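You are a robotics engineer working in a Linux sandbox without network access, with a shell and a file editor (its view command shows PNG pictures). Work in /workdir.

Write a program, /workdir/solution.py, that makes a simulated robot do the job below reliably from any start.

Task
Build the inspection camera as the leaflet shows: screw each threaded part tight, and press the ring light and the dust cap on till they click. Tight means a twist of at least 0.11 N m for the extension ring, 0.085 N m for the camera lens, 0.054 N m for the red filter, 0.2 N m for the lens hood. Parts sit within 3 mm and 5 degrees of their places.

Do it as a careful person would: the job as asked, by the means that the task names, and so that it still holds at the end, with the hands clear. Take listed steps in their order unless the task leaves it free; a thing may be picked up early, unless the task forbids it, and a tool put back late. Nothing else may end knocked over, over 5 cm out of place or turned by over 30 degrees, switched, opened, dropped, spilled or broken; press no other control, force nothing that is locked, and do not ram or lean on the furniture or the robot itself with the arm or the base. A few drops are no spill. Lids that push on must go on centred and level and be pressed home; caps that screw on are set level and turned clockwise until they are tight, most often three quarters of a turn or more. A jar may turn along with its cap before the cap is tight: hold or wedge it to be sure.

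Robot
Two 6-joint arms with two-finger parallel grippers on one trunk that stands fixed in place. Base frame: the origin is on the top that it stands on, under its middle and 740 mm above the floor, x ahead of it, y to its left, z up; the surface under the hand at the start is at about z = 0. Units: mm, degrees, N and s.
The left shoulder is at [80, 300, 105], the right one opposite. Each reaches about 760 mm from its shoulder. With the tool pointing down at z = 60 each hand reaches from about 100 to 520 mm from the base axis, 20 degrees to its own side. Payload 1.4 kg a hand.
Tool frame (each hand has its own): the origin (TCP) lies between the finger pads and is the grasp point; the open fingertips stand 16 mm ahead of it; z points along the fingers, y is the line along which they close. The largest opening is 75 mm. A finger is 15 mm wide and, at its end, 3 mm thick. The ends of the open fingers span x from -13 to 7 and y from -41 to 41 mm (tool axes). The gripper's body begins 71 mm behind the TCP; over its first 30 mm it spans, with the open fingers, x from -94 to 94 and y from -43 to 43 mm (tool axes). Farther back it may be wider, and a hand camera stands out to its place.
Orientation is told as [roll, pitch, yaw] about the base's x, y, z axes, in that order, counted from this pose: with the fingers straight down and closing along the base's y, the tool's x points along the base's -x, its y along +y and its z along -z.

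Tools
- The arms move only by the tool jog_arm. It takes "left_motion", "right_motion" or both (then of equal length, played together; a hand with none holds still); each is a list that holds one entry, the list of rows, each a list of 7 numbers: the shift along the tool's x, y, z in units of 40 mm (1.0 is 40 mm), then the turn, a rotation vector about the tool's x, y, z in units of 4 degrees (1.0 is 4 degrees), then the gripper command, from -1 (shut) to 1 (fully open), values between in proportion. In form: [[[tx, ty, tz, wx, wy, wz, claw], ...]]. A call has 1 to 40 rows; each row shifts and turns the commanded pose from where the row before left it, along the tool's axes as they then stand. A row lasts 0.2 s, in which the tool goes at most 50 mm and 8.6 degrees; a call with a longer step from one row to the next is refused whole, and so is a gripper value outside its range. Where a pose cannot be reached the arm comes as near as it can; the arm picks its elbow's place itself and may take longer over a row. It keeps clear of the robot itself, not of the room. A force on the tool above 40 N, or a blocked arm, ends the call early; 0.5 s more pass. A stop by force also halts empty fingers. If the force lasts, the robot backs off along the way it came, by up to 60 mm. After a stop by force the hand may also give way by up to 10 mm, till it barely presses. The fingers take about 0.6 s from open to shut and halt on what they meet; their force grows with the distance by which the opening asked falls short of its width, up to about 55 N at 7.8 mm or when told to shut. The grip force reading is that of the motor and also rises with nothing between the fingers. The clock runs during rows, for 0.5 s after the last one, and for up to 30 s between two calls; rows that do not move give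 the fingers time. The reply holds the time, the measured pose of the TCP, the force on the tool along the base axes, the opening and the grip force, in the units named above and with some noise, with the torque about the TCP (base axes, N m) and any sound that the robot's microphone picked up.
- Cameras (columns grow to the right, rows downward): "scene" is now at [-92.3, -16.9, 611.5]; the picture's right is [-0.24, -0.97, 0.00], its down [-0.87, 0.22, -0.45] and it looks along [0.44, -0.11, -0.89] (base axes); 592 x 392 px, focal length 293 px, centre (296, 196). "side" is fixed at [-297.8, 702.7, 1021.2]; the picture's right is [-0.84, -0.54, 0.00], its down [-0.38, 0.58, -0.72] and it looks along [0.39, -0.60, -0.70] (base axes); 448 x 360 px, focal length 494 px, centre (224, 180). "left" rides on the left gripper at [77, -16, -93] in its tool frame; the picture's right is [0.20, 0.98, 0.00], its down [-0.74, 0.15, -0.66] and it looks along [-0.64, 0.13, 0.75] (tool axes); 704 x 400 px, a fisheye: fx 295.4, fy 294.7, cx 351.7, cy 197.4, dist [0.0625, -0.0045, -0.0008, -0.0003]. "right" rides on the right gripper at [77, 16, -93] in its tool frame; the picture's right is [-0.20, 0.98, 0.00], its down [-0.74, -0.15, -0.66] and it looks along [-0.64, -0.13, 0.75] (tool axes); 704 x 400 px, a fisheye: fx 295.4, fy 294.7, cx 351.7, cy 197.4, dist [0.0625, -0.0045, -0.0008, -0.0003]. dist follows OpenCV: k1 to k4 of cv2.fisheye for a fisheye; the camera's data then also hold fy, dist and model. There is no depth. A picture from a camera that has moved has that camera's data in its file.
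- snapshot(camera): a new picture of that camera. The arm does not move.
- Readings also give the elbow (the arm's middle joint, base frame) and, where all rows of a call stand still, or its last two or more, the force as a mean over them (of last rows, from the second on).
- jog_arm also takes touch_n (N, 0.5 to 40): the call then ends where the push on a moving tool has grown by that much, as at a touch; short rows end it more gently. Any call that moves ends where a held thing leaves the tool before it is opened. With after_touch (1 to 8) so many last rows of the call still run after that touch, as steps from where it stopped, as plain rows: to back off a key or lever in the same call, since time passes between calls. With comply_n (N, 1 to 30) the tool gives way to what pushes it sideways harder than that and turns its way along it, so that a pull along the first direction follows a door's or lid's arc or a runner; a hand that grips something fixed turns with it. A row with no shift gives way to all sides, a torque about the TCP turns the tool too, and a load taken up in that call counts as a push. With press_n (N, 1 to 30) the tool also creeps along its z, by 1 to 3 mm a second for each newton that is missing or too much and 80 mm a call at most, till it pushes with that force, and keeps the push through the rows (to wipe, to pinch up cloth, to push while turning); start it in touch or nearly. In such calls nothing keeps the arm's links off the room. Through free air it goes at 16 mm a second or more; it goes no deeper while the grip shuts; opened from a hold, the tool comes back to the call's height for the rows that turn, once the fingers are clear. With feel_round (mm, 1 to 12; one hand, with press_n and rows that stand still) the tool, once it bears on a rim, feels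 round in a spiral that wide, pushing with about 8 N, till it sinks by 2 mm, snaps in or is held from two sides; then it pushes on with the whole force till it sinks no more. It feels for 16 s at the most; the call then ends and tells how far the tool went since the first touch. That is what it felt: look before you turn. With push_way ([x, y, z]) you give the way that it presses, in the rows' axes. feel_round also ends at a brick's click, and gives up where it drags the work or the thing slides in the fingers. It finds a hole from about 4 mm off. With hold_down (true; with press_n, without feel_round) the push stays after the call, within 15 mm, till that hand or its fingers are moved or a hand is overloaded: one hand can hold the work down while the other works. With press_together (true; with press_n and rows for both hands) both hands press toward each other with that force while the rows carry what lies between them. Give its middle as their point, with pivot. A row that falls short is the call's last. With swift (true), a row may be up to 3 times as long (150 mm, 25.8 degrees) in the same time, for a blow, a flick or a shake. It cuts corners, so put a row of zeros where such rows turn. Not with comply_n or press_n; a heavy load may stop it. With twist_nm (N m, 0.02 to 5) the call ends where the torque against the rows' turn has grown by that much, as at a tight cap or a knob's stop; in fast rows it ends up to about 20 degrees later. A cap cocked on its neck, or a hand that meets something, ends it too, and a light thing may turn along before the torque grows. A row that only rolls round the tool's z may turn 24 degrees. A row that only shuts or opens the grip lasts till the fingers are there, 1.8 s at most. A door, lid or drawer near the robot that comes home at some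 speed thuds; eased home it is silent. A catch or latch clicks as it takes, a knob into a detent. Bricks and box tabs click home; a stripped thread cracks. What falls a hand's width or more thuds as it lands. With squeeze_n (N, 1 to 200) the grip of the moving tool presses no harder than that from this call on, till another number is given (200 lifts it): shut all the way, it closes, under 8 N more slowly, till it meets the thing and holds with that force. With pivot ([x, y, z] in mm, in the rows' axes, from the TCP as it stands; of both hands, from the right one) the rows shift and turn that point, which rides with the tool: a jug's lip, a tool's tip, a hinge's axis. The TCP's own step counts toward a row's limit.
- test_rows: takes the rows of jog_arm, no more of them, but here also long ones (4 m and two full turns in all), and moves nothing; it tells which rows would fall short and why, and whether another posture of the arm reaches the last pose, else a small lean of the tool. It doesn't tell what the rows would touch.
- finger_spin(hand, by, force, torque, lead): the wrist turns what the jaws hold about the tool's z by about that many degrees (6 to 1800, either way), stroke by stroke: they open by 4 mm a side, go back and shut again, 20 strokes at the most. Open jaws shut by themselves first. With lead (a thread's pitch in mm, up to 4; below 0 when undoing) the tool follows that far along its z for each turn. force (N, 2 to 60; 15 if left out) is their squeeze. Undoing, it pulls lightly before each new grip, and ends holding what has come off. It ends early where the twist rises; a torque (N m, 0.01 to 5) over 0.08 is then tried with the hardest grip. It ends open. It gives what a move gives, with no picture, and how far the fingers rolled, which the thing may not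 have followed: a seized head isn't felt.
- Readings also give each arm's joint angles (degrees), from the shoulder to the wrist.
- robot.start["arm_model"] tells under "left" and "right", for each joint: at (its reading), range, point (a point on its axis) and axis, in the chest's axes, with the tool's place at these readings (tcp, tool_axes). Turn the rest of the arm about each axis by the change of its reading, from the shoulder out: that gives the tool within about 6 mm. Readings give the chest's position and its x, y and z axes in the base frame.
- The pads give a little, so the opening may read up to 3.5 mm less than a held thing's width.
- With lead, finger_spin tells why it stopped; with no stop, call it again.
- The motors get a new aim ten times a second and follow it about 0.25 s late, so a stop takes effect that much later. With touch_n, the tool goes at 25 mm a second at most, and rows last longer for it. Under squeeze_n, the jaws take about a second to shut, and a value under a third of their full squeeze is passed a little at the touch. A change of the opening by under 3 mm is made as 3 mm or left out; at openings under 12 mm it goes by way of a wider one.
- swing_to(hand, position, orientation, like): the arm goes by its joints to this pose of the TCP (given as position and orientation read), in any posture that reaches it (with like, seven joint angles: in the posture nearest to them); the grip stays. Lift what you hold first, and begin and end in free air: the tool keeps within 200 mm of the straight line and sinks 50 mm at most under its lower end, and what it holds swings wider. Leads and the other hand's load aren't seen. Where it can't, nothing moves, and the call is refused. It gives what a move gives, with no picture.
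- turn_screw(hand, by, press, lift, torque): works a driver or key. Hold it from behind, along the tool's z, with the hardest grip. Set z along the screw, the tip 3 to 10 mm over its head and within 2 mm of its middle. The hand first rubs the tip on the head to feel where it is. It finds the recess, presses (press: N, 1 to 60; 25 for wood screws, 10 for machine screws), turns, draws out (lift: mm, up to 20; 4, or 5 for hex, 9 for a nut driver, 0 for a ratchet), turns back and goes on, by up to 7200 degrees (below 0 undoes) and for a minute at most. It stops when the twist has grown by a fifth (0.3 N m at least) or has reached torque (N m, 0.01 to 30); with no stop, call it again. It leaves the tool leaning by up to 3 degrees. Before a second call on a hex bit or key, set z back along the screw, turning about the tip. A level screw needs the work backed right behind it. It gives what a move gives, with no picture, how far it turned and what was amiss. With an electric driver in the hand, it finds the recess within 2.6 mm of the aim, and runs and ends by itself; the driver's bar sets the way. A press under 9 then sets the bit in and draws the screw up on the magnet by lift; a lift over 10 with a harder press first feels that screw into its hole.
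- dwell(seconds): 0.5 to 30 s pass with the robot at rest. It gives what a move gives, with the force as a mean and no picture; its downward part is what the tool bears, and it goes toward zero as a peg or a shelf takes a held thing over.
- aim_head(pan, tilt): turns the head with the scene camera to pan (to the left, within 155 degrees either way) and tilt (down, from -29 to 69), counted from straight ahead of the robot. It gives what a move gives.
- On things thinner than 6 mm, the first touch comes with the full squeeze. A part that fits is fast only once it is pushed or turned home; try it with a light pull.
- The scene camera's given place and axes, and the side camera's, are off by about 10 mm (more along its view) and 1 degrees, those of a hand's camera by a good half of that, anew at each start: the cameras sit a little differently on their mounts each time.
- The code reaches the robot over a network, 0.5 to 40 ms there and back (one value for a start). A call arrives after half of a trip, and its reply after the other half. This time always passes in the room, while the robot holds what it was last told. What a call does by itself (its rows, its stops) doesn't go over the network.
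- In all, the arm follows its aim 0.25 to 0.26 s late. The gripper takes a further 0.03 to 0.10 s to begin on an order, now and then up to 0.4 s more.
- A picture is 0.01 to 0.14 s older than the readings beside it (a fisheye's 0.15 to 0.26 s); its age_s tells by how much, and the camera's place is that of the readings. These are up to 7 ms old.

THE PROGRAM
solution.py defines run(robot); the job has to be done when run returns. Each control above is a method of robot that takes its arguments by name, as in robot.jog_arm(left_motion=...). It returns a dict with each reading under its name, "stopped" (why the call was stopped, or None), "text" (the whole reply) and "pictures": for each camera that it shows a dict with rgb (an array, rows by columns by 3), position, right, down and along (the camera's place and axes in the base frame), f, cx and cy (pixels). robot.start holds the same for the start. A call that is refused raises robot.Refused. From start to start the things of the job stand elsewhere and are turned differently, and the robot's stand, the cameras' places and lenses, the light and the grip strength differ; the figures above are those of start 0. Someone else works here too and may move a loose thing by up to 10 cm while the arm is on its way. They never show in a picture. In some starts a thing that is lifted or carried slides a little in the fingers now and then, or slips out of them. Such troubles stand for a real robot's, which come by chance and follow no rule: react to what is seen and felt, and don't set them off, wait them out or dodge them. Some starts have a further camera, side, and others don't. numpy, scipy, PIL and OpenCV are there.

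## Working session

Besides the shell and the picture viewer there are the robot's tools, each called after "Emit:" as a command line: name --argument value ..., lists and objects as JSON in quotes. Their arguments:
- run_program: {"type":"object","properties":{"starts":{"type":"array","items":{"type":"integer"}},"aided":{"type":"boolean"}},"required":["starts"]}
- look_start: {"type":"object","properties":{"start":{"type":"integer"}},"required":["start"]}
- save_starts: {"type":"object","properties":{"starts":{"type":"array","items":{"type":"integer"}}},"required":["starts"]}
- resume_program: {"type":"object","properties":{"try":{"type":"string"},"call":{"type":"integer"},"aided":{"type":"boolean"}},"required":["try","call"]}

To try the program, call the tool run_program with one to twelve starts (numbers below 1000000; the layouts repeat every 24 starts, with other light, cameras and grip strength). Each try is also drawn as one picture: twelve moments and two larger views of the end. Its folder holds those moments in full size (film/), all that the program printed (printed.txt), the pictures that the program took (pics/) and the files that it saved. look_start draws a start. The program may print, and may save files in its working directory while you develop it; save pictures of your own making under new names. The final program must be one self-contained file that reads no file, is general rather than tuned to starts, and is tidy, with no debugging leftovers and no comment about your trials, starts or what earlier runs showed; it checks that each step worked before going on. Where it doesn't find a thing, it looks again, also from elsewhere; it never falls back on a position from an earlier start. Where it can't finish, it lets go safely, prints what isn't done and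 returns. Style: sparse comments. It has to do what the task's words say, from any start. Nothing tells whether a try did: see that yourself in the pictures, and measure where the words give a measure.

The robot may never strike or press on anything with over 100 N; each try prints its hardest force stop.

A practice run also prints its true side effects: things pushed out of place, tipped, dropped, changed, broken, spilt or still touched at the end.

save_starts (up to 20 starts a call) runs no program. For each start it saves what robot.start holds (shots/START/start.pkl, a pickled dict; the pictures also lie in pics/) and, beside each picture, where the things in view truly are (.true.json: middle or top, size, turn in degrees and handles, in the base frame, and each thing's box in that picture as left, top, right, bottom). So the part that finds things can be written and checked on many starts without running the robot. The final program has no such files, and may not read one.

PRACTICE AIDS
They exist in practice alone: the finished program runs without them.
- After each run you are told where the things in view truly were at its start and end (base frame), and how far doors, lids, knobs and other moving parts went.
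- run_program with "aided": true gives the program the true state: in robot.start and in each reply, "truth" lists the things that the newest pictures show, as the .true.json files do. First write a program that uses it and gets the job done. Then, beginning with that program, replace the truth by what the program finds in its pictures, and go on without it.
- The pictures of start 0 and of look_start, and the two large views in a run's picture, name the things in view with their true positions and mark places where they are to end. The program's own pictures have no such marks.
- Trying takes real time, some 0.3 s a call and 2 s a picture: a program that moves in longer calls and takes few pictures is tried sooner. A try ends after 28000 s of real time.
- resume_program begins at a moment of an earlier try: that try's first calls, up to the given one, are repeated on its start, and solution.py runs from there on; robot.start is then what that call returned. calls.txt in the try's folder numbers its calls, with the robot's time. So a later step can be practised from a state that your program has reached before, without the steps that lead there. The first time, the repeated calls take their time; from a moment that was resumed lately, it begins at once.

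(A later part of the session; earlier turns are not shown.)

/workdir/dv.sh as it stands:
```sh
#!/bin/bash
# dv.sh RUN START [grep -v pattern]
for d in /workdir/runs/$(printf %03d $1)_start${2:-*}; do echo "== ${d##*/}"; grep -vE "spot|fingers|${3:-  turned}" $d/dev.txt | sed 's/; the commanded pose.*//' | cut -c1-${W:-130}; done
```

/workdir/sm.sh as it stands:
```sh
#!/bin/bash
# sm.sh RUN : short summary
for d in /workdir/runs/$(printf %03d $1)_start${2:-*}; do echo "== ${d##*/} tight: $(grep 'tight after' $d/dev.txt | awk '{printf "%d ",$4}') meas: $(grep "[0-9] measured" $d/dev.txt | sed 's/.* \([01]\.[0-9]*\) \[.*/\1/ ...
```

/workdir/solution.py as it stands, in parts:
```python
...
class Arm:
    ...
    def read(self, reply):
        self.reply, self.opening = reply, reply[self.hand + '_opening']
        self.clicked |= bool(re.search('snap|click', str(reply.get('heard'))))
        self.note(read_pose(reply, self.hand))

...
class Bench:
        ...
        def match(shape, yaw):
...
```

Emit:
run_program --starts '[82,97,98,99,100,101,102,103,104,105,107,108]' --aided true

```text
start 82: the program ran to its end; ended at 1143 s after 636 calls; force stops 0; side effects: none; picture: runs/034_start82/film.png
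truly, at the start (base frame, mm): camera body middle [197.0, -54.0, 24.0], turned 41.0 degrees; diffuser ring middle [138.0, -243.0, 6.0], turned -1.0 degrees; extension ring middle [104.0, -28.0, 8.0], turned -78.0 degrees; camera lens middle [408.0, -2.0, 19.0], turned 18.0 degrees; red filter middle [240.0, 44.0, 6.0], turned -41.0 degrees; ring light middle [430.0, -123.0, 29.0], turned -140.0 degrees; lens hood middle [160.0, 87.0, 11.0], turned -158.0 degrees; dust cap middle [240.0, 183.0, 10.0], turned -107.0 degrees; leaflet middle [552.0, 168.0, 133.0], turned -89.0 degrees
truly, at the end (base frame, mm): camera body middle [203.0, -45.0, 24.0], turned -119.0 degrees; diffuser ring middle [199.0, -43.0, 100.0], turned -20.0 degrees; extension ring middle [199.0, -43.0, 52.0], turned -115.0 degrees; camera lens middle [199.0, -43.0, 75.0], turned -59.0 degrees; red filter middle [199.0, -43.0, 97.0], turned -120.0 degrees; ring light middle [199.0, -43.0, 71.0], turned -174.0 degrees; lens hood middle [199.0, -43.0, 104.0], turned 149.0 degrees; dust cap middle [199.0, -43.0, 120.0], turned 145.0 degrees; leaflet middle [552.0, 168.0, 133.0], turned -89.0 degrees
The camera is built.

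start 97: the program ran to its end; ended at 1130 s after 596 calls; force stops 0; side effects: none; picture: runs/034_start97/film.png
truly, at the start (base frame, mm): camera body middle [252.0, 6.0, 24.0], turned -109.0 degrees; diffuser ring middle [368.0, -150.0, 6.0], turned 34.0 degrees; extension ring middle [173.0, 75.0, 8.0], turned -133.0 degrees; camera lens middle [377.0, -34.0, 19.0], turned 10.0 degrees; red filter middle [260.0, 250.0, 6.0], turned -70.0 degrees; ring light middle [256.0, 96.0, 29.0], turned -53.0 degrees; lens hood middle [256.0, -167.0, 11.0], turned -143.0 degrees; dust cap middle [388.0, 105.0, 10.0], turned -41.0 degrees; leaflet middle [564.0, -11.0, 133.0], turned -88.0 degrees
truly, at the end (base frame, mm): camera body middle [221.0, 12.0, 24.0], turned -111.0 degrees; diffuser ring middle [216.0, 14.0, 100.0], turned -2.0 degrees; extension ring middle [217.0, 13.0, 52.0], turned -149.0 degrees; camera lens middle [217.0, 13.0, 75.0], turned -95.0 degrees; red filter middle [217.0, 13.0, 97.0], turned -179.0 degrees; ring light middle [217.0, 13.0, 71.0], turned -72.0 degrees; lens hood middle [217.0, 13.0, 104.0], turned -153.0 degrees; dust cap middle [217.0, 13.0, 120.0], turned -144.0 degrees
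The camera is built.

start 98: the program ran to its end; ended at 1046 s after 549 calls; force stops 0; side effects: none; picture: runs/034_start98/film.png
truly, at the start (base frame, mm): camera body middle [389.0, -68.0, 24.0], turned -180.0 degrees; diffuser ring middle [209.0, -95.0, 6.0], turned 96.0 degrees; extension ring middle [249.0, -170.0, 8.0], turned -155.0 degrees; camera lens middle [167.0, 43.0, 19.0], turned 43.0 degrees; red filter middle [319.0, -12.0, 6.0], turned -99.0 degrees; ring light middle [126.0, -141.0, 29.0], turned -82.0 degrees; lens hood middle [298.0, -253.0, 11.0], turned -105.0 degrees; dust cap middle [321.0, 98.0, 10.0], turned 137.0 degrees; leaflet middle [571.0, -121.0, 133.0], turned -86.0 degrees
truly, at the end (base frame, mm): camera body middle [222.0, 4.0, 24.0], turned 159.0 degrees; diffuser ring middle [223.0, 8.0, 100.0], turned -135.0 degrees; extension ring middle [223.0, 8.0, 52.0], turned 139.0 degrees; camera lens middle [223.0, 8.0, 75.0], turned 30.0 degrees; red filter middle [223.0, 8.0, 97.0], turned -159.0 degrees; ring light middle [223.0, 8.0, 71.0], turned -103.0 degrees; lens hood middle [223.0, 8.0, 104.0], turned -95.0 degrees; dust cap middle [223.0, 8.0, 120.0], turned 113.0 degrees
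The camera is built.

start 99: the program ran to its end; ended at 1179 s after 656 calls; force stops 0; side effects: none; picture: runs/034_start99/film.png
truly, at the start (base frame, mm): camera body middle [147.0, -59.0, 24.0], turned -84.0 degrees; diffuser ring middle [337.0, -222.0, 6.0], turned -43.0 degrees; extension ring middle [353.0, 204.0, 8.0], turned -16.0 degrees; camera lens middle [223.0, 209.0, 19.0], turned 4.0 degrees; red filter middle [159.0, 214.0, 6.0], turned -178.0 degrees; ring light middle [333.0, -85.0, 29.0], turned -64.0 degrees; lens hood middle [223.0, 94.0, 11.0], turned -133.0 degrees; dust cap middle [225.0, 1.0, 10.0], turned 90.0 degrees; leaflet middle [526.0, 46.0, 133.0], turned -90.0 degrees
truly, at the end (base frame, mm): camera body middle [173.0, -25.0, 24.0], turned 135.0 degrees; diffuser ring middle [175.0, -22.0, 100.0], turned -57.0 degrees; extension ring middle [176.0, -22.0, 52.0], turned 72.0 degrees; camera lens middle [176.0, -22.0, 75.0], turned -126.0 degrees; red filter middle [176.0, -22.0, 97.0], turned 95.0 degrees; ring light middle [176.0, -22.0, 71.0], turned -80.0 degrees; lens hood middle [176.0, -22.0, 104.0], turned -144.0 degrees; dust cap middle [176.0, -22.0, 120.0], turned 82.0 degrees
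The camera is built.

start 100: the program ran to its end; ended at 1207 s after 682 calls; force stops 0; side effects: none; picture: runs/034_start100/film.png
truly, at the start (base frame, mm): camera body middle [215.0, -95.0, 24.0], turned 80.0 degrees; diffuser ring middle [262.0, -1.0, 6.0], turned -7.0 degrees; extension ring middle [325.0, 170.0, 8.0], turned -143.0 degrees; camera lens middle [262.0, 180.0, 19.0], turned 125.0 degrees; red filter middle [118.0, 68.0, 6.0], turned 22.0 degrees; ring light middle [306.0, -96.0, 29.0], turned 104.0 degrees; lens hood middle [332.0, -243.0, 11.0], turned -31.0 degrees; dust cap middle [282.0, 93.0, 10.0], turned -15.0 degrees; leaflet middle [558.0, 42.0, 133.0], turned -94.0 degrees
truly, at the end (base frame, mm): camera body middle [197.0, -34.0, 24.0], turned 144.0 degrees; diffuser ring middle [200.0, -31.0, 100.0], turned 43.0 degrees; extension ring middle [200.0, -31.0, 52.0], turned 110.0 degrees; camera lens middle [200.0, -31.0, 75.0], turned 17.0 degrees; red filter middle [200.0, -31.0, 97.0], turned 26.0 degrees; ring light middle [200.0, -31.0, 71.0], turned 111.0 degrees; lens hood middle [200.0, -31.0, 104.0], turned -10.0 degrees; dust cap middle [200.0, -31.0, 120.0], turned -85.0 degrees
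The camera is built.

start 101: the program ran to its end; ended at 1278 s after 716 calls; force stops 0; side effects: none; picture: runs/034_start101/film.png
truly, at the start (base frame, mm): camera body middle [120.0, -11.0, 24.0], turned -96.0 degrees; diffuser ring middle [154.0, -184.0, 6.0], turned -24.0 degrees; extension ring middle [301.0, 85.0, 8.0], turned 147.0 degrees; camera lens middle [142.0, -99.0, 19.0], turned 24.0 degrees; red filter middle [309.0, 184.0, 6.0], turned -28.0 degrees; ring light middle [245.0, -6.0, 29.0], turned 8.0 degrees; lens hood middle [127.0, 109.0, 11.0], turned 65.0 degrees; dust cap middle [184.0, 292.0, 10.0], turned -78.0 degrees; leaflet middle [497.0, -80.0, 133.0], turned -98.0 degrees
truly, at the end (base frame, mm): camera body middle [178.0, -34.0, 24.0], turned -155.0 degrees; diffuser ring middle [175.0, -30.0, 100.0], turned -36.0 degrees; extension ring middle [176.0, -30.0, 52.0], turned -127.0 degrees; camera lens middle [176.0, -30.0, 75.0], turned 6.0 degrees; red filter middle [176.0, -30.0, 97.0], turned -153.0 degrees; ring light middle [176.0, -30.0, 71.0], turned 56.0 degrees; lens hood middle [176.0, -30.0, 104.0], turned 55.0 degrees; dust cap middle [176.0, -30.0, 120.0], turned 147.0 degrees; leaflet middle [497.0, -80.0, 133.0], turned -98.0 degrees
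The camera is built.

start 102: the program ran to its end; ended at 1085 s after 589 calls; force stops 0; side effects: none; picture: runs/034_start102/film.png
truly, at the start (base frame, mm): camera body middle [211.0, -147.0, 24.0], turned 159.0 degrees; diffuser ring middle [306.0, -173.0, 6.0], turned -93.0 degrees; extension ring middle [127.0, 131.0, 8.0], turned -81.0 degrees; camera lens middle [393.0, 132.0, 19.0], turned 18.0 degrees; red filter middle [261.0, 133.0, 6.0], turned -8.0 degrees; ring light middle [389.0, -297.0, 29.0], turned 105.0 degrees; lens hood middle [299.0, 56.0, 11.0], turned -59.0 degrees; dust cap middle [389.0, -39.0, 10.0], turned -114.0 degrees; leaflet middle [565.0, -77.0, 133.0], turned -91.0 degrees
truly, at the end (base frame, mm): camera body middle [206.0, -29.0, 24.0], turned 36.0 degrees; diffuser ring middle [208.0, -32.0, 100.0], turned -140.0 degrees; extension ring middle [209.0, -33.0, 52.0], turned 153.0 degrees; red filter middle [209.0, -33.0, 97.0], turned -97.0 degrees; ring light middle [209.0, -33.0, 71.0], turned 144.0 degrees; lens hood middle [209.0, -33.0, 104.0], turned -45.0 degrees; dust cap middle [209.0, -33.0, 120.0], turned -163.0 degrees
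The camera is built.

start 103: the program ran to its end; ended at 1223 s after 658 calls; force stops 0; side effects: none; picture: runs/034_start103/film.png
truly, at the start (base frame, mm): camera body middle [271.0, 188.0, 24.0], turned -176.0 degrees; diffuser ring middle [284.0, -26.0, 6.0], turned 125.0 degrees; extension ring middle [365.0, 97.0, 8.0], turned -116.0 degrees; camera lens middle [284.0, -181.0, 19.0], turned -140.0 degrees; red filter middle [149.0, 87.0, 6.0], turned -143.0 degrees; ring light middle [182.0, -21.0, 29.0], turned -23.0 degrees; lens hood middle [283.0, -337.0, 11.0], turned 9.0 degrees; dust cap middle [405.0, -11.0, 10.0], turned -145.0 degrees; leaflet middle [572.0, -69.0, 133.0], turned -92.0 degrees
truly, at the end (base frame, mm): camera body middle [284.0, 183.0, 24.0], turned 6.0 degrees; diffuser ring middle [285.0, 179.0, 100.0], turned 57.0 degrees; extension ring middle [284.0, 178.0, 52.0], turned 69.0 degrees; camera lens middle [284.0, 178.0, 75.0], turned -47.0 degrees; red filter middle [284.0, 178.0, 97.0], turned 169.0 degrees; ring light middle [284.0, 178.0, 71.0], turned -43.0 degrees; lens hood middle [284.0, 178.0, 104.0], turned 59.0 degrees; dust cap middle [285.0, 178.0, 120.0], turned 156.0 degrees
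The camera is built.

start 104: the program ran to its end; ended at 1055 s after 557 calls; force stops 0; side effects: none; picture: runs/034_start104/film.png
truly, at the start (base frame, mm): camera body middle [333.0, -73.0, 24.0], turned 66.0 degrees; diffuser ring middle [281.0, -292.0, 6.0], turned -15.0 degrees; extension ring middle [235.0, -48.0, 8.0], turned -2.0 degrees; camera lens middle [307.0, -168.0, 19.0], turned -68.0 degrees; red filter middle [301.0, 177.0, 6.0], turned 109.0 degrees; ring light middle [172.0, -354.0, 29.0], turned 109.0 degrees; lens hood middle [235.0, -203.0, 11.0], turned -95.0 degrees; dust cap middle [225.0, -119.0, 10.0], turned -157.0 degrees; leaflet middle [553.0, -233.0, 133.0], turned -80.0 degrees
truly, at the end (base frame, mm): camera body middle [182.0, 24.0, 24.0], turned -17.0 degrees; diffuser ring middle [181.0, 20.0, 100.0], turned -10.0 degrees; extension ring middle [181.0, 20.0, 52.0], turned 127.0 degrees; camera lens middle [181.0, 20.0, 75.0], turned -93.0 degrees; red filter middle [181.0, 20.0, 97.0], turned 20.0 degrees; ring light middle [181.0, 20.0, 71.0], turned -148.0 degrees; lens hood middle [181.0, 20.0, 104.0], turned -84.0 degrees; dust cap middle [181.0, 19.0, 120.0], turned 131.0 degrees; leaflet middle [553.0, -233.0, 133.0], turned -80.0 degrees
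The camera is built.

start 105: the program ran to its end; ended at 1006 s after 539 calls; force stops 0; side effects: none; picture: runs/034_start105/film.png
truly, at the start (base frame, mm): camera body middle [293.0, -320.0, 24.0], turned -16.0 degrees; diffuser ring middle [401.0, -29.0, 6.0], turned 101.0 degrees; extension ring middle [230.0, -215.0, 8.0], turned 57.0 degrees; camera lens middle [357.0, -142.0, 19.0], turned -110.0 degrees; red filter middle [256.0, -122.0, 6.0], turned 106.0 degrees; ring light middle [87.0, -90.0, 29.0], turned 136.0 degrees; lens hood middle [233.0, -47.0, 11.0], turned 106.0 degrees; dust cap middle [214.0, 65.0, 10.0], turned -76.0 degrees; leaflet middle [573.0, -101.0, 133.0], turned -88.0 degrees
truly, at the end (base frame, mm): camera body middle [319.0, -323.0, 24.0], turned -138.0 degrees; diffuser ring middle [316.0, -320.0, 100.0], turned -10.0 degrees; extension ring middle [316.0, -319.0, 52.0], turned -98.0 degrees; camera lens middle [316.0, -319.0, 75.0], turned 133.0 degrees; red filter middle [316.0, -319.0, 97.0], turned 24.0 degrees; ring light middle [316.0, -319.0, 71.0], turned -180.0 degrees; lens hood middle [316.0, -319.0, 104.0], turned 14.0 degrees; dust cap middle [316.0, -319.0, 120.0], turned 140.0 degrees
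The camera is built.

start 107: the program ran to its end; ended at 1295 s after 706 calls; force stops 0; side effects: none; picture: runs/034_start107/film.png
truly, at the start (base frame, mm): camera body middle [227.0, -155.0, 24.0], turned 9.0 degrees; diffuser ring middle [151.0, -432.0, 6.0], turned 141.0 degrees; extension ring middle [344.0, 173.0, 8.0], turned 132.0 degrees; camera lens middle [154.0, 129.0, 19.0], turned 13.0 degrees; red filter middle [232.0, 13.0, 6.0], turned 108.0 degrees; ring light middle [358.0, -352.0, 29.0], turned -99.0 degrees; lens hood middle [268.0, -247.0, 11.0], turned 3.0 degrees; dust cap middle [350.0, -266.0, 10.0], turned 9.0 degrees; leaflet middle [580.0, -44.0, 133.0], turned -88.0 degrees
truly, at the end (base frame, mm): camera body middle [232.0, -158.0, 24.0], turned 8.0 degrees; diffuser ring middle [232.0, -162.0, 100.0], turned -169.0 degrees; extension ring middle [233.0, -162.0, 52.0], turned 90.0 degrees; camera lens middle [233.0, -162.0, 75.0], turned 149.0 degrees; red filter middle [233.0, -162.0, 97.0], turned 170.0 degrees; ring light middle [233.0, -162.0, 71.0], turned -109.0 degrees; lens hood middle [233.0, -162.0, 104.0], turned 129.0 degrees; dust cap middle [233.0, -162.0, 120.0], turned -31.0 degrees
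The camera is built.

start 108: the program ran to its end; ended at 1119 s after 603 calls; force stops 0; side effects: none; picture: runs/034_start108/film.png
truly, at the start (base frame, mm): camera body middle [255.0, 134.0, 24.0], turned -47.0 degrees; diffuser ring middle [300.0, -299.0, 6.0], turned -57.0 degrees; extension ring middle [229.0, 39.0, 8.0], turned -79.0 degrees; camera lens middle [315.0, 263.0, 19.0], turned -61.0 degrees; red filter middle [8.0, 149.0, 6.0], turned 48.0 degrees; ring light middle [92.0, -111.0, 29.0], turned -140.0 degrees; lens hood middle [351.0, -117.0, 11.0], turned 142.0 degrees; dust cap middle [194.0, -86.0, 10.0], turned -65.0 degrees; leaflet middle [564.0, -96.0, 133.0], turned -96.0 degrees
truly, at the end (base frame, mm): camera body middle [267.0, 137.0, 24.0], turned 169.0 degrees; diffuser ring middle [267.0, 141.0, 100.0], turned -77.0 degrees; extension ring middle [267.0, 141.0, 52.0], turned -159.0 degrees; camera lens middle [267.0, 141.0, 75.0], turned 158.0 degrees; red filter middle [267.0, 141.0, 97.0], turned 57.0 degrees; ring light middle [267.0, 141.0, 71.0], turned -161.0 degrees; lens hood middle [267.0, 141.0, 104.0], turned 130.0 degrees; dust cap middle [267.0, 141.0, 120.0], turned -102.0 degrees
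The camera is built.
```

```bash
cd /workdir && cp -r src /tmp/src_run34 && ./sm.sh 34
```

```text
== 034_start100 tight: 1060 1037 1060 1079  meas: 0.88 0.92 1.00 0.97 1.00 1.00 1.00  unsettled 1 short 0 carried cambo difri 
== 034_start101 tight: 1041 1060 1060 1079  meas: 0.93 0.95 1.00 0.93 0.77 0.98 1.00 0.33 1.00  unsettled 0 short 5 carried cambo 
c462   ! jog_arm stopped in row 7 (right hand): the held thing left the tool
c463 TROUBLE the diffuser ring is not where it was ring 165,-173,0 y-12 t0 | body 160,-22,0 y-118 t0
c652   ! jog_arm stopped in row 15 (left hand): the held thing left the tool
c653 TROUBLE the dust cap is not where it was cap 212,175,0 y-110 t0 | body 175,-30,0 y-155 t0
== 034_start102 tight: 1037 1061 1061 1079  meas: 0.92 1.00 1.00 1.00 1.00 1.00 1.00  unsettled 1 short 0 carried cambo 
== 034_start103 tight: 1061 1061 1061 1104  meas: 0.93 1.00 1.00 0.90 1.00 1.00 1.00  unsettled 4 short 0 carried camle lenho 
c175 GONE light 227,24,0 y-20 t0
c175 TROUBLE something has been moved lens 173,-92,0 y35 t0 | body 277,190,0 y135 t0
== 034_start104 tight: 1037 1036 1059 1079  meas: 0.88 0.89 1.00 1.00 1.00 1.00 1.00  unsettled 0 short 0 carried cambo 
c507 TROUBLE the dust cap is not where it was cap 276,-127,0 y-153 t0 | body 181,20,0 y-17 t0
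== 034_start105 tight: 1061 1037 1047 1079  meas: 0.95 1.00 0.97 0.96 0.94 0.99 1.00  unsettled 0 short 0 carried 
== 034_start107 tight: 1037 1085 856 1000 1000 1000 1079  meas: 0.83 1.00 0.99 0.99 0.96 1.00 1.00  unsettled 7 short 0 carried extri 
== 034_start108 tight: 1061 1036 1061 1079  meas: 0.83 0.94 1.00 0.87 0.97 1.00 1.00  unsettled 2 short 0 carried difri lenho 
== 034_start82 tight: 1041 1047 1048 1079  meas: 0.90 0.83 0.98 0.99 0.99 0.99 1.00 1.00  unsettled 1 short 7 carried difri 
c93 bad grip 35.20
c93 TROUBLE the extension ring is not where it was ring 199,-56,46 y-169 t0 | body 199,-56,0 y41 t0
c369 TROUBLE the ring light has slid in the fingers light 185,-102,121 y-109 t1 | body 194,-42,0 y-88 t0
== 034_start97 tight: 1061 1084 1060 1078  meas: 0.90 0.94 1.00 0.95 0.98 1.00 1.00  unsettled 4 short 0 carried cambo 
== 034_start98 tight: 1036 1061 1037 1101  meas: 0.90 0.91 1.00 0.96 0.98 1.00 1.00  unsettled 0 short 0 carried cambo 
== 034_start99 tight: 1057 1037 1060 1078  meas: 0.92 0.98 1.00 0.95 0.98 0.94 1.00  unsettled 2 short 0 carried cambo dusca 
```

View /workdir/runs/034_start98/film.png

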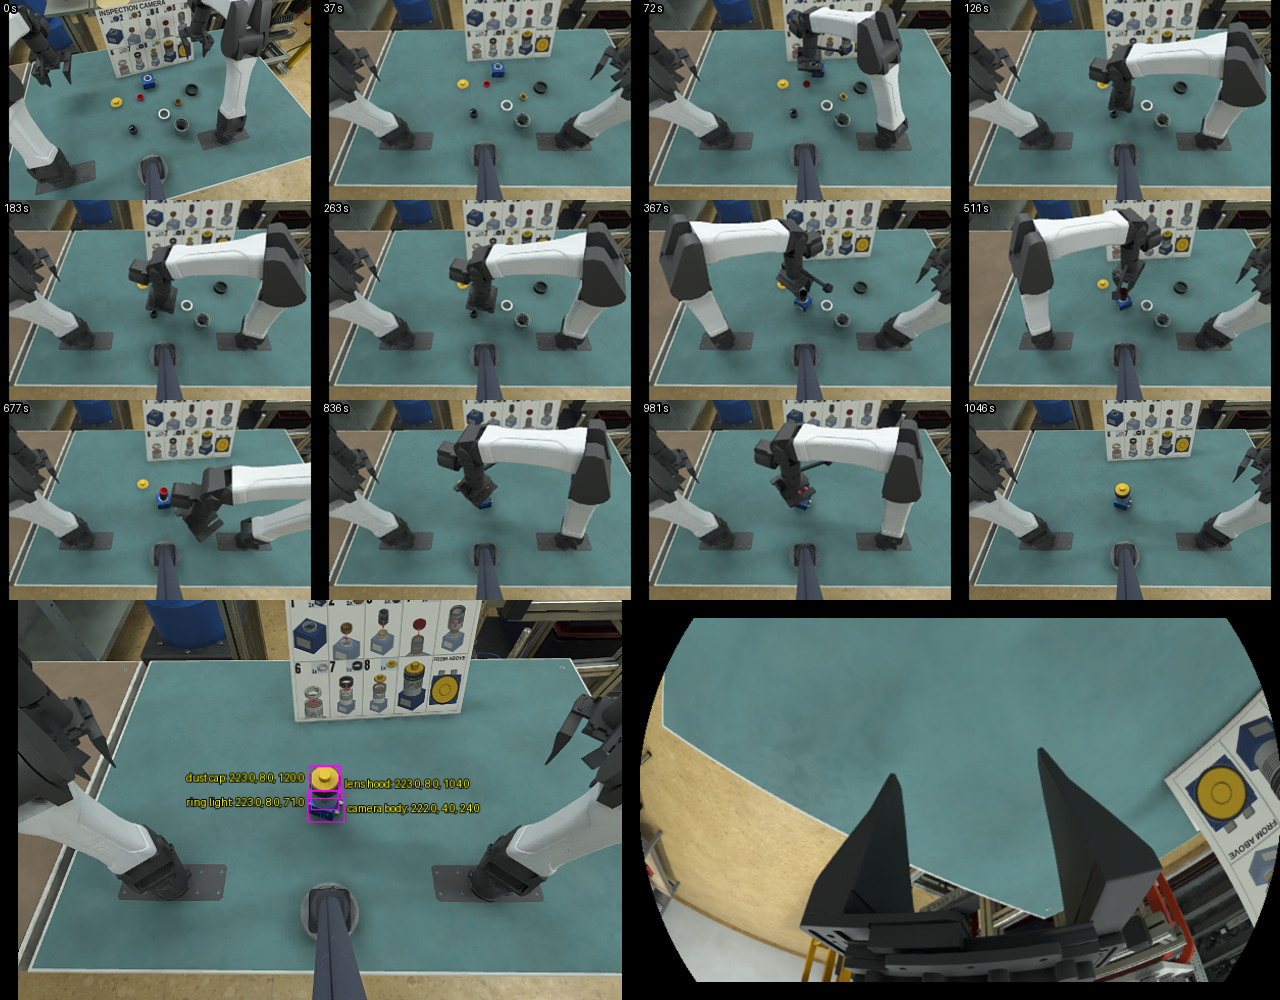

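```bash
cd /workdir && W=140 ./dv.sh 34 107 'tested' | awk '/picked red/{p=1} /MOUNTED filter/{print;p=0} p'; W=140 ./dv.sh 34 82 'tested' | awk '{n=substr($1,2)+0; if (n>60 && n<115) print}'
```

```text
c365 picked red filter right 108.00 0.00 31.00
c381 over [0.2 -0.2 96.8] r107 F-0 T 0.01 true 0,-1,97 t0 y162 | 235,-159 y-77
c382 down [-0.1 0.3 92.8] r108 F4 T -0.03 true 0,-1,93 t0 y162 | 235,-159 y-77
c383 stirred [0.2 1.3 92.4] r90 F2 T 0.07 true 0,-0,93 t0 y146 | 235,-159 y-78
c385 deep [0.1 0.4 92.0] r36 F7 T 0.05 true 0,-0,93 t0 y92 | 235,-159 y-78
c387   turned 126 p9 tw0.05 [0.3 -0.2 114.4] r-36 F9 T 0.05 true 0,-0,92 t0 y19 | 235,-159 y-78
c388   turned 198 p9 tw0.01 [-0.7 -1.0 114.3] r-108 F10 T 0.01 true 0,-0,92 t0 y-52 | 235,-159 y-79
c401   turned 270 p9 tw0.04 [-0.9 0.5 113.9] r36 F7 T 0.04 true 0,-0,92 t0 y-124 | 235,-159 y-79
c402   turned 342 p9 tw0.05 [-0.6 -0.2 114.1] r-36 F10 T 0.05 true 0,-0,92 t0 y163 | 235,-159 y-79
c403   turned 413 p9 tw0.01 [-0.5 -0.6 114.0] r-108 F9 T 0.01 true 0,-0,92 t0 y91 | 235,-159 y-79
c414   turned 485 p9 tw0.02 [-0.4 0.5 112.6] r36 F7 T 0.02 true 0,-0,92 t0 y20 | 235,-159 y-79
c415   turned 557 p9 tw0.05 [-0.1 -0.4 112.4] r-36 F8 T 0.05 true 0,-0,92 t0 y-52 | 235,-159 y-79
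c416   turned 629 p9 tw0.05 [-1.0 -0.7 112.7] r-108 F8 T 0.05 true 0,-0,92 t0 y-125 | 235,-159 y-79
c428   turned 701 p9 tw0.02 [-0.0 0.5 113.5] r36 F7 T 0.02 true 0,-0,92 t0 y164 | 235,-159 y-79
c429   turned 773 p9 tw0.03 [-0.8 -0.0 113.7] r-36 F9 T 0.03 true 0,-0,92 t0 y92 | 235,-159 y-79
c430   turned 845 p9 tw0.08 [-0.7 -0.3 113.8] r-108 F9 T 0.08 true 0,-0,91 t0 y22 | 235,-159 y-80
c443 unsettled [-0.77 -0.71 -1.98]
c445   turned 845 p9 tw0.24 [2.0 2.8 111.2] r38 F7 T 0.24 true 0,-0,91 t0 y7 | 237,-157 y-135
c446   turned 845 p15 tw0.30 [2.0 3.1 110.8] r27 F12 T 0.30 true -0,-0,92 t0 y0 | 237,-157 y-139
c447   turned 845 p15 tw0.15 [2.5 2.9 110.7] r15 F14 T 0.15 true -0,-0,91 t0 y-10 | 237,-157 y-141
c448   turned 856 p21 tw0.12 [2.8 2.4 110.5] r4 F20 T 0.12 true -0,-0,91 t0 y-21 | 237,-157 y-141
c449   turned 856 p9 tw0.21 [-0.7 -4.4 111.5] r-67 F10 T 0.21 true -0,0,91 t0 y-25 | 234,-163 y152
c450   turned 856 p15 tw0.33 [-1.5 -5.7 110.7] r-77 F15 T 0.33 true 1,0,91 t0 y-30 | 233,-164 y147
c451   turned 856 p15 tw0.31 [-2.3 -4.8 111.1] r-88 F15 T 0.31 true 0,-0,91 t0 y-34 | 233,-164 y140
c451 tight after 856.41
c461   turned 928 p9 tw0.01 [0.5 0.7 114.3] r-9 F9 T 0.01 true 0,1,91 t0 y-106 | 233,-164 y140
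c462   turned 1000 p9 tw0.05 [0.7 -0.7 114.4] r-80 F9 T 0.05 true 0,1,91 t0 y-177 | 233,-164 y139
c463   turned 1000 p9 tw0.24 [-0.3 -1.7 114.6] r-103 F8 T 0.24 true -0,-0,91 t0 y161 | 232,-164 y138
c471   turned 1000 p15 tw0.33 [1.5 2.5 113.2] r98 F13 T 0.33 true 1,0,91 t0 y162 | 233,-162 y129
c472   turned 1000 p15 tw0.36 [0.9 1.8 113.0] r88 F13 T 0.36 true 0,-0,91 t0 y161 | 233,-162 y119
c472 tight after 1000.41
c480   turned 1000 p9 tw0.28 [2.1 1.6 114.3] r41 F7 T 0.28 true -0,-1,91 t0 y162 | 235,-160 y97
c481   turned 1000 p15 tw0.33 [3.3 2.2 113.9] r30 F13 T 0.33 true 1,0,91 t0 y162 | 236,-160 y87
c482   turned 1000 p15 tw0.34 [2.9 2.3 114.2] r19 F14 T 0.34 true -0,0,91 t0 y162 | 236,-160 y76
c482 tight after 1000.41
c490   turned 1000 p9 tw0.27 [-0.3 1.3 113.8] r-4 F9 T 0.27 true -1,1,91 t0 y161 | 236,-160 y55
c491   turned 1000 p15 tw0.36 [0.0 -0.6 113.3] r-14 F14 T 0.36 true -0,0,91 t0 y162 | 236,-161 y44
c492   turned 1000 p15 tw0.34 [-0.9 -1.2 113.4] r-26 F14 T 0.34 true 0,-0,91 t0 y161 | 235,-161 y34
c492 tight after 1000.41
c492 done [-0.9 -1.2 113.4] r-26 F14 T 0.34 true 0,-0,91 t0 y161 | 235,-161 y34
c496 measured red filter 0.99 [-0.27 -0.27 1.01 -1.01 0.97 -0.00]
c496 MOUNTED filter 235,-161,91 y-164 t0 | body 235,-161,0 y34 t0
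c72 over [0.6 -0.2 51.4] r108 F-0 T -0.04 true 0,0,51 t2 y5 | 200,-57 y41
c73 down [-0.5 -0.0 46.3] r108 F3 T 0.02 true -1,-1,47 t1 y4 | 200,-56 y42
c74 stirred [-0.6 0.8 45.8] r90 F3 T 0.05 true 0,0,46 t0 y-12 | 200,-57 y41
c76 deep [0.5 -0.0 45.2] r36 F7 T 0.05 true 0,0,46 t0 y-66 | 200,-57 y41
c78   turned 126 p9 tw0.06 [2.0 -0.0 69.9] r-36 F10 T 0.06 true 0,0,46 t0 y-138 | 200,-57 y41
c79   turned 198 p9 tw0.04 [0.8 -1.0 69.4] r-108 F9 T 0.04 true 0,0,46 t0 y150 | 200,-57 y41
c92 unsettled [0.83 0.84 2.81]
c93 bad grip 35.20
c93 TROUBLE the extension ring is not where it was ring 199,-56,46 y-169 t0 | body 199,-56,0 y41 t0
c102 measured extension ring 0.90 [-0.16 0.97 0.83 0.58 -0.50 0.00]
c112   turned 270 p9 tw0.04 [0.5 -0.6 68.5] r-53 F10 T 0.04 true 0,0,46 t0 y79 | 199,-56 y41
c113   turned 324 p9 tw0.07 [-0.3 -1.8 68.6] r-108 F10 T 0.07 true 0,0,46 t0 y24 | 199,-56 y41
```

```bash
cd /workdir && python3 - <<'E'
import glob,re,numpy as np,collections
D=collections.defaultdict(list)
for f in sorted(glob.glob('runs/02[5-9]_*/dev.txt')+glob.glob('runs/03[2-9]_*/dev.txt')):
    L=open(f).read().splitlines()
    for a,b in zip(L,L[1:]):
        m=re.match(r'c\d+ measured (.*) ([01]\.\d+) \[(.*)\]',a)
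        if m and 'MOUNTED' in b: D[m[1]].append([float(m[2])]+[float(x) for x in m[3].split()])
for k,v in D.items():
    v=np.array(v);print(k,len(v),'support min',np.sort(v[:,0])[:3],'xy',np.sort(np.hypot(v[:,1],v[:,2]))[-3:].round(1),'z',np.sort(v[:,3])[[0,-3,-2,-1]],'tilt',np.sort(np.hypot(v[:,4],v[:,5]))[-3:].round(1))
E
python3 final.py; awk 'length>120{print FILENAME": "FNR": "length}' solution.py | wc -l
```

```text
extension ring 69 support min [0.78 0.8  0.8 ] xy [0.7 0.8 0.8] z [-0.46  0.35  0.45  0.6 ] tilt [1.7 1.7 1.8]
camera lens 69 support min [0.8  0.8  0.84] xy [0.9 0.9 1. ] z [-0.31  0.51  0.55  0.59] tilt [0.6 0.7 0.7]
red filter 69 support min [0.96 0.96 0.97] xy [0.7 0.8 1. ] z [-0.38  1.01  1.03  1.06] tilt [1.8 1.9 2.5]
ring light 69 support min [0.87 0.9  0.92] xy [1.  1.2 1.5] z [-0.84  0.91  1.05  2.39] tilt [1.3 1.4 1.8]
diffuser ring 67 support min [0.92 0.93 0.93] xy [0.7 0.8 0.8] z [-0.17  0.66  0.75  0.84] tilt [0.6 0.7 0.8]
lens hood 67 support min [0.91 0.91 0.94] xy [0.9 0.9 1.1] z [-0.58  0.34  0.47  0.74] tilt [1. 1. 1.]
dust cap 67 support min [1. 1. 1.] xy [0.4 0.5 0.5] z [-0.05  0.82  0.86  0.89] tilt [0.6 0.8 1.1]
lines 1793 longest 137 over 120: 16
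unused ['_', '__post_init__', 'run']
undefined set()
  model never reads {'T'}
16
```

```bash
cd /workdir && awk 'length>120{print FNR": "$0}' solution.py; grep -n "taken" solution.py
```

```text
300:                 absorbed = np.linalg.solve(np.eye(shared.shape[1]) + shared.T @ (weight * shared), shared.T @ (weight * slopes))
325:         pixels = pixels + sum(shift[:, None] * (outline.drawn(picture, guess @ nudge(six) @ turned)[0][:, None] - pixels)
415:                  (('far', 15.5, 15.6, 1, 'yellow'), ('near', 14.9, 3.3, 1, 'yellow'), ('flanks', 15.6, 5, 15, 'yellow')),
618:         score = score * share(from_above(colours[colour], picture, camera, height), (radius >= inner) & (radius <= outer))
927:         self.belief.derive(part, on_table, arm.keys + [part], ON_TABLE, [1.5, 1.5, 0.1, 0.05, 0.05, 2 * bool(part.period)])
1082:                     place = spot(colours, picture, eye, (0.25, part.radius, 2.1 * part.radius, (0, part.radius, 'any')), weights)
1135:                 first, last = (np.r_[max(s[0], nearest), s[1], level, s[3:]] for s, level in ((start, rise), (end, sink)))
1137:     ways = dict.fromkeys(tuple(tuple(next(stops)) for _, stops in groupby(way, lambda stop: tuple(stop.round()))) for way in ways)
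1156:         self.guarded = np.array([(0, 0, 59, 147)] + [(x, y, *size) for x, y, _ in self.feet for size in ((80, 126), (49, 400))])
1187:         """Poses from a to b round the arm's foot, closer together where there is less room; None if there is too little."""
1300:             for arm, (bearing, radius, roll) in [(arm, view) for views in (VIEWS[:1], VIEWS[1:]) for arm in self.arms for view in views]:
1436:         posts = np.array([post for other in self.placed if other is not part for post in self.posts(other)]).reshape(-1, 4)
1442:         return [place for gap in (50, 35, 20) for place in sorted(self.free_places(part, gap), key=lambda at: length(at - near))
1451:             stances = [(arm, stance) for arm in arms for stance in [self.grasp(arm, part, self.pose_of(part), leans)] if stance]
1458:                             holds = [self.belief.pose(part) @ pose(axes=rz(yaw)) @ part.lie @ inverse(tipped.lie) for yaw in (0, 180)]
1759:                 arm.grip(max(arm.width, jaw_gap(self.todo[0] if self.todo else CAP), arm.opening + 16 * (arm.width == 0)))
170:        """Values at pixels[i, j], taken from the channel names[i]."""
974:        taken = False
978:            taken = self.belief.observe(expected, keys, fit.unbiased, information, 20)
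979:            if not taken:
981:                taken = self.belief.observe(expected, keys, fit.unbiased, information / 10, 30)
982:        if taken or seen and tracked:
```

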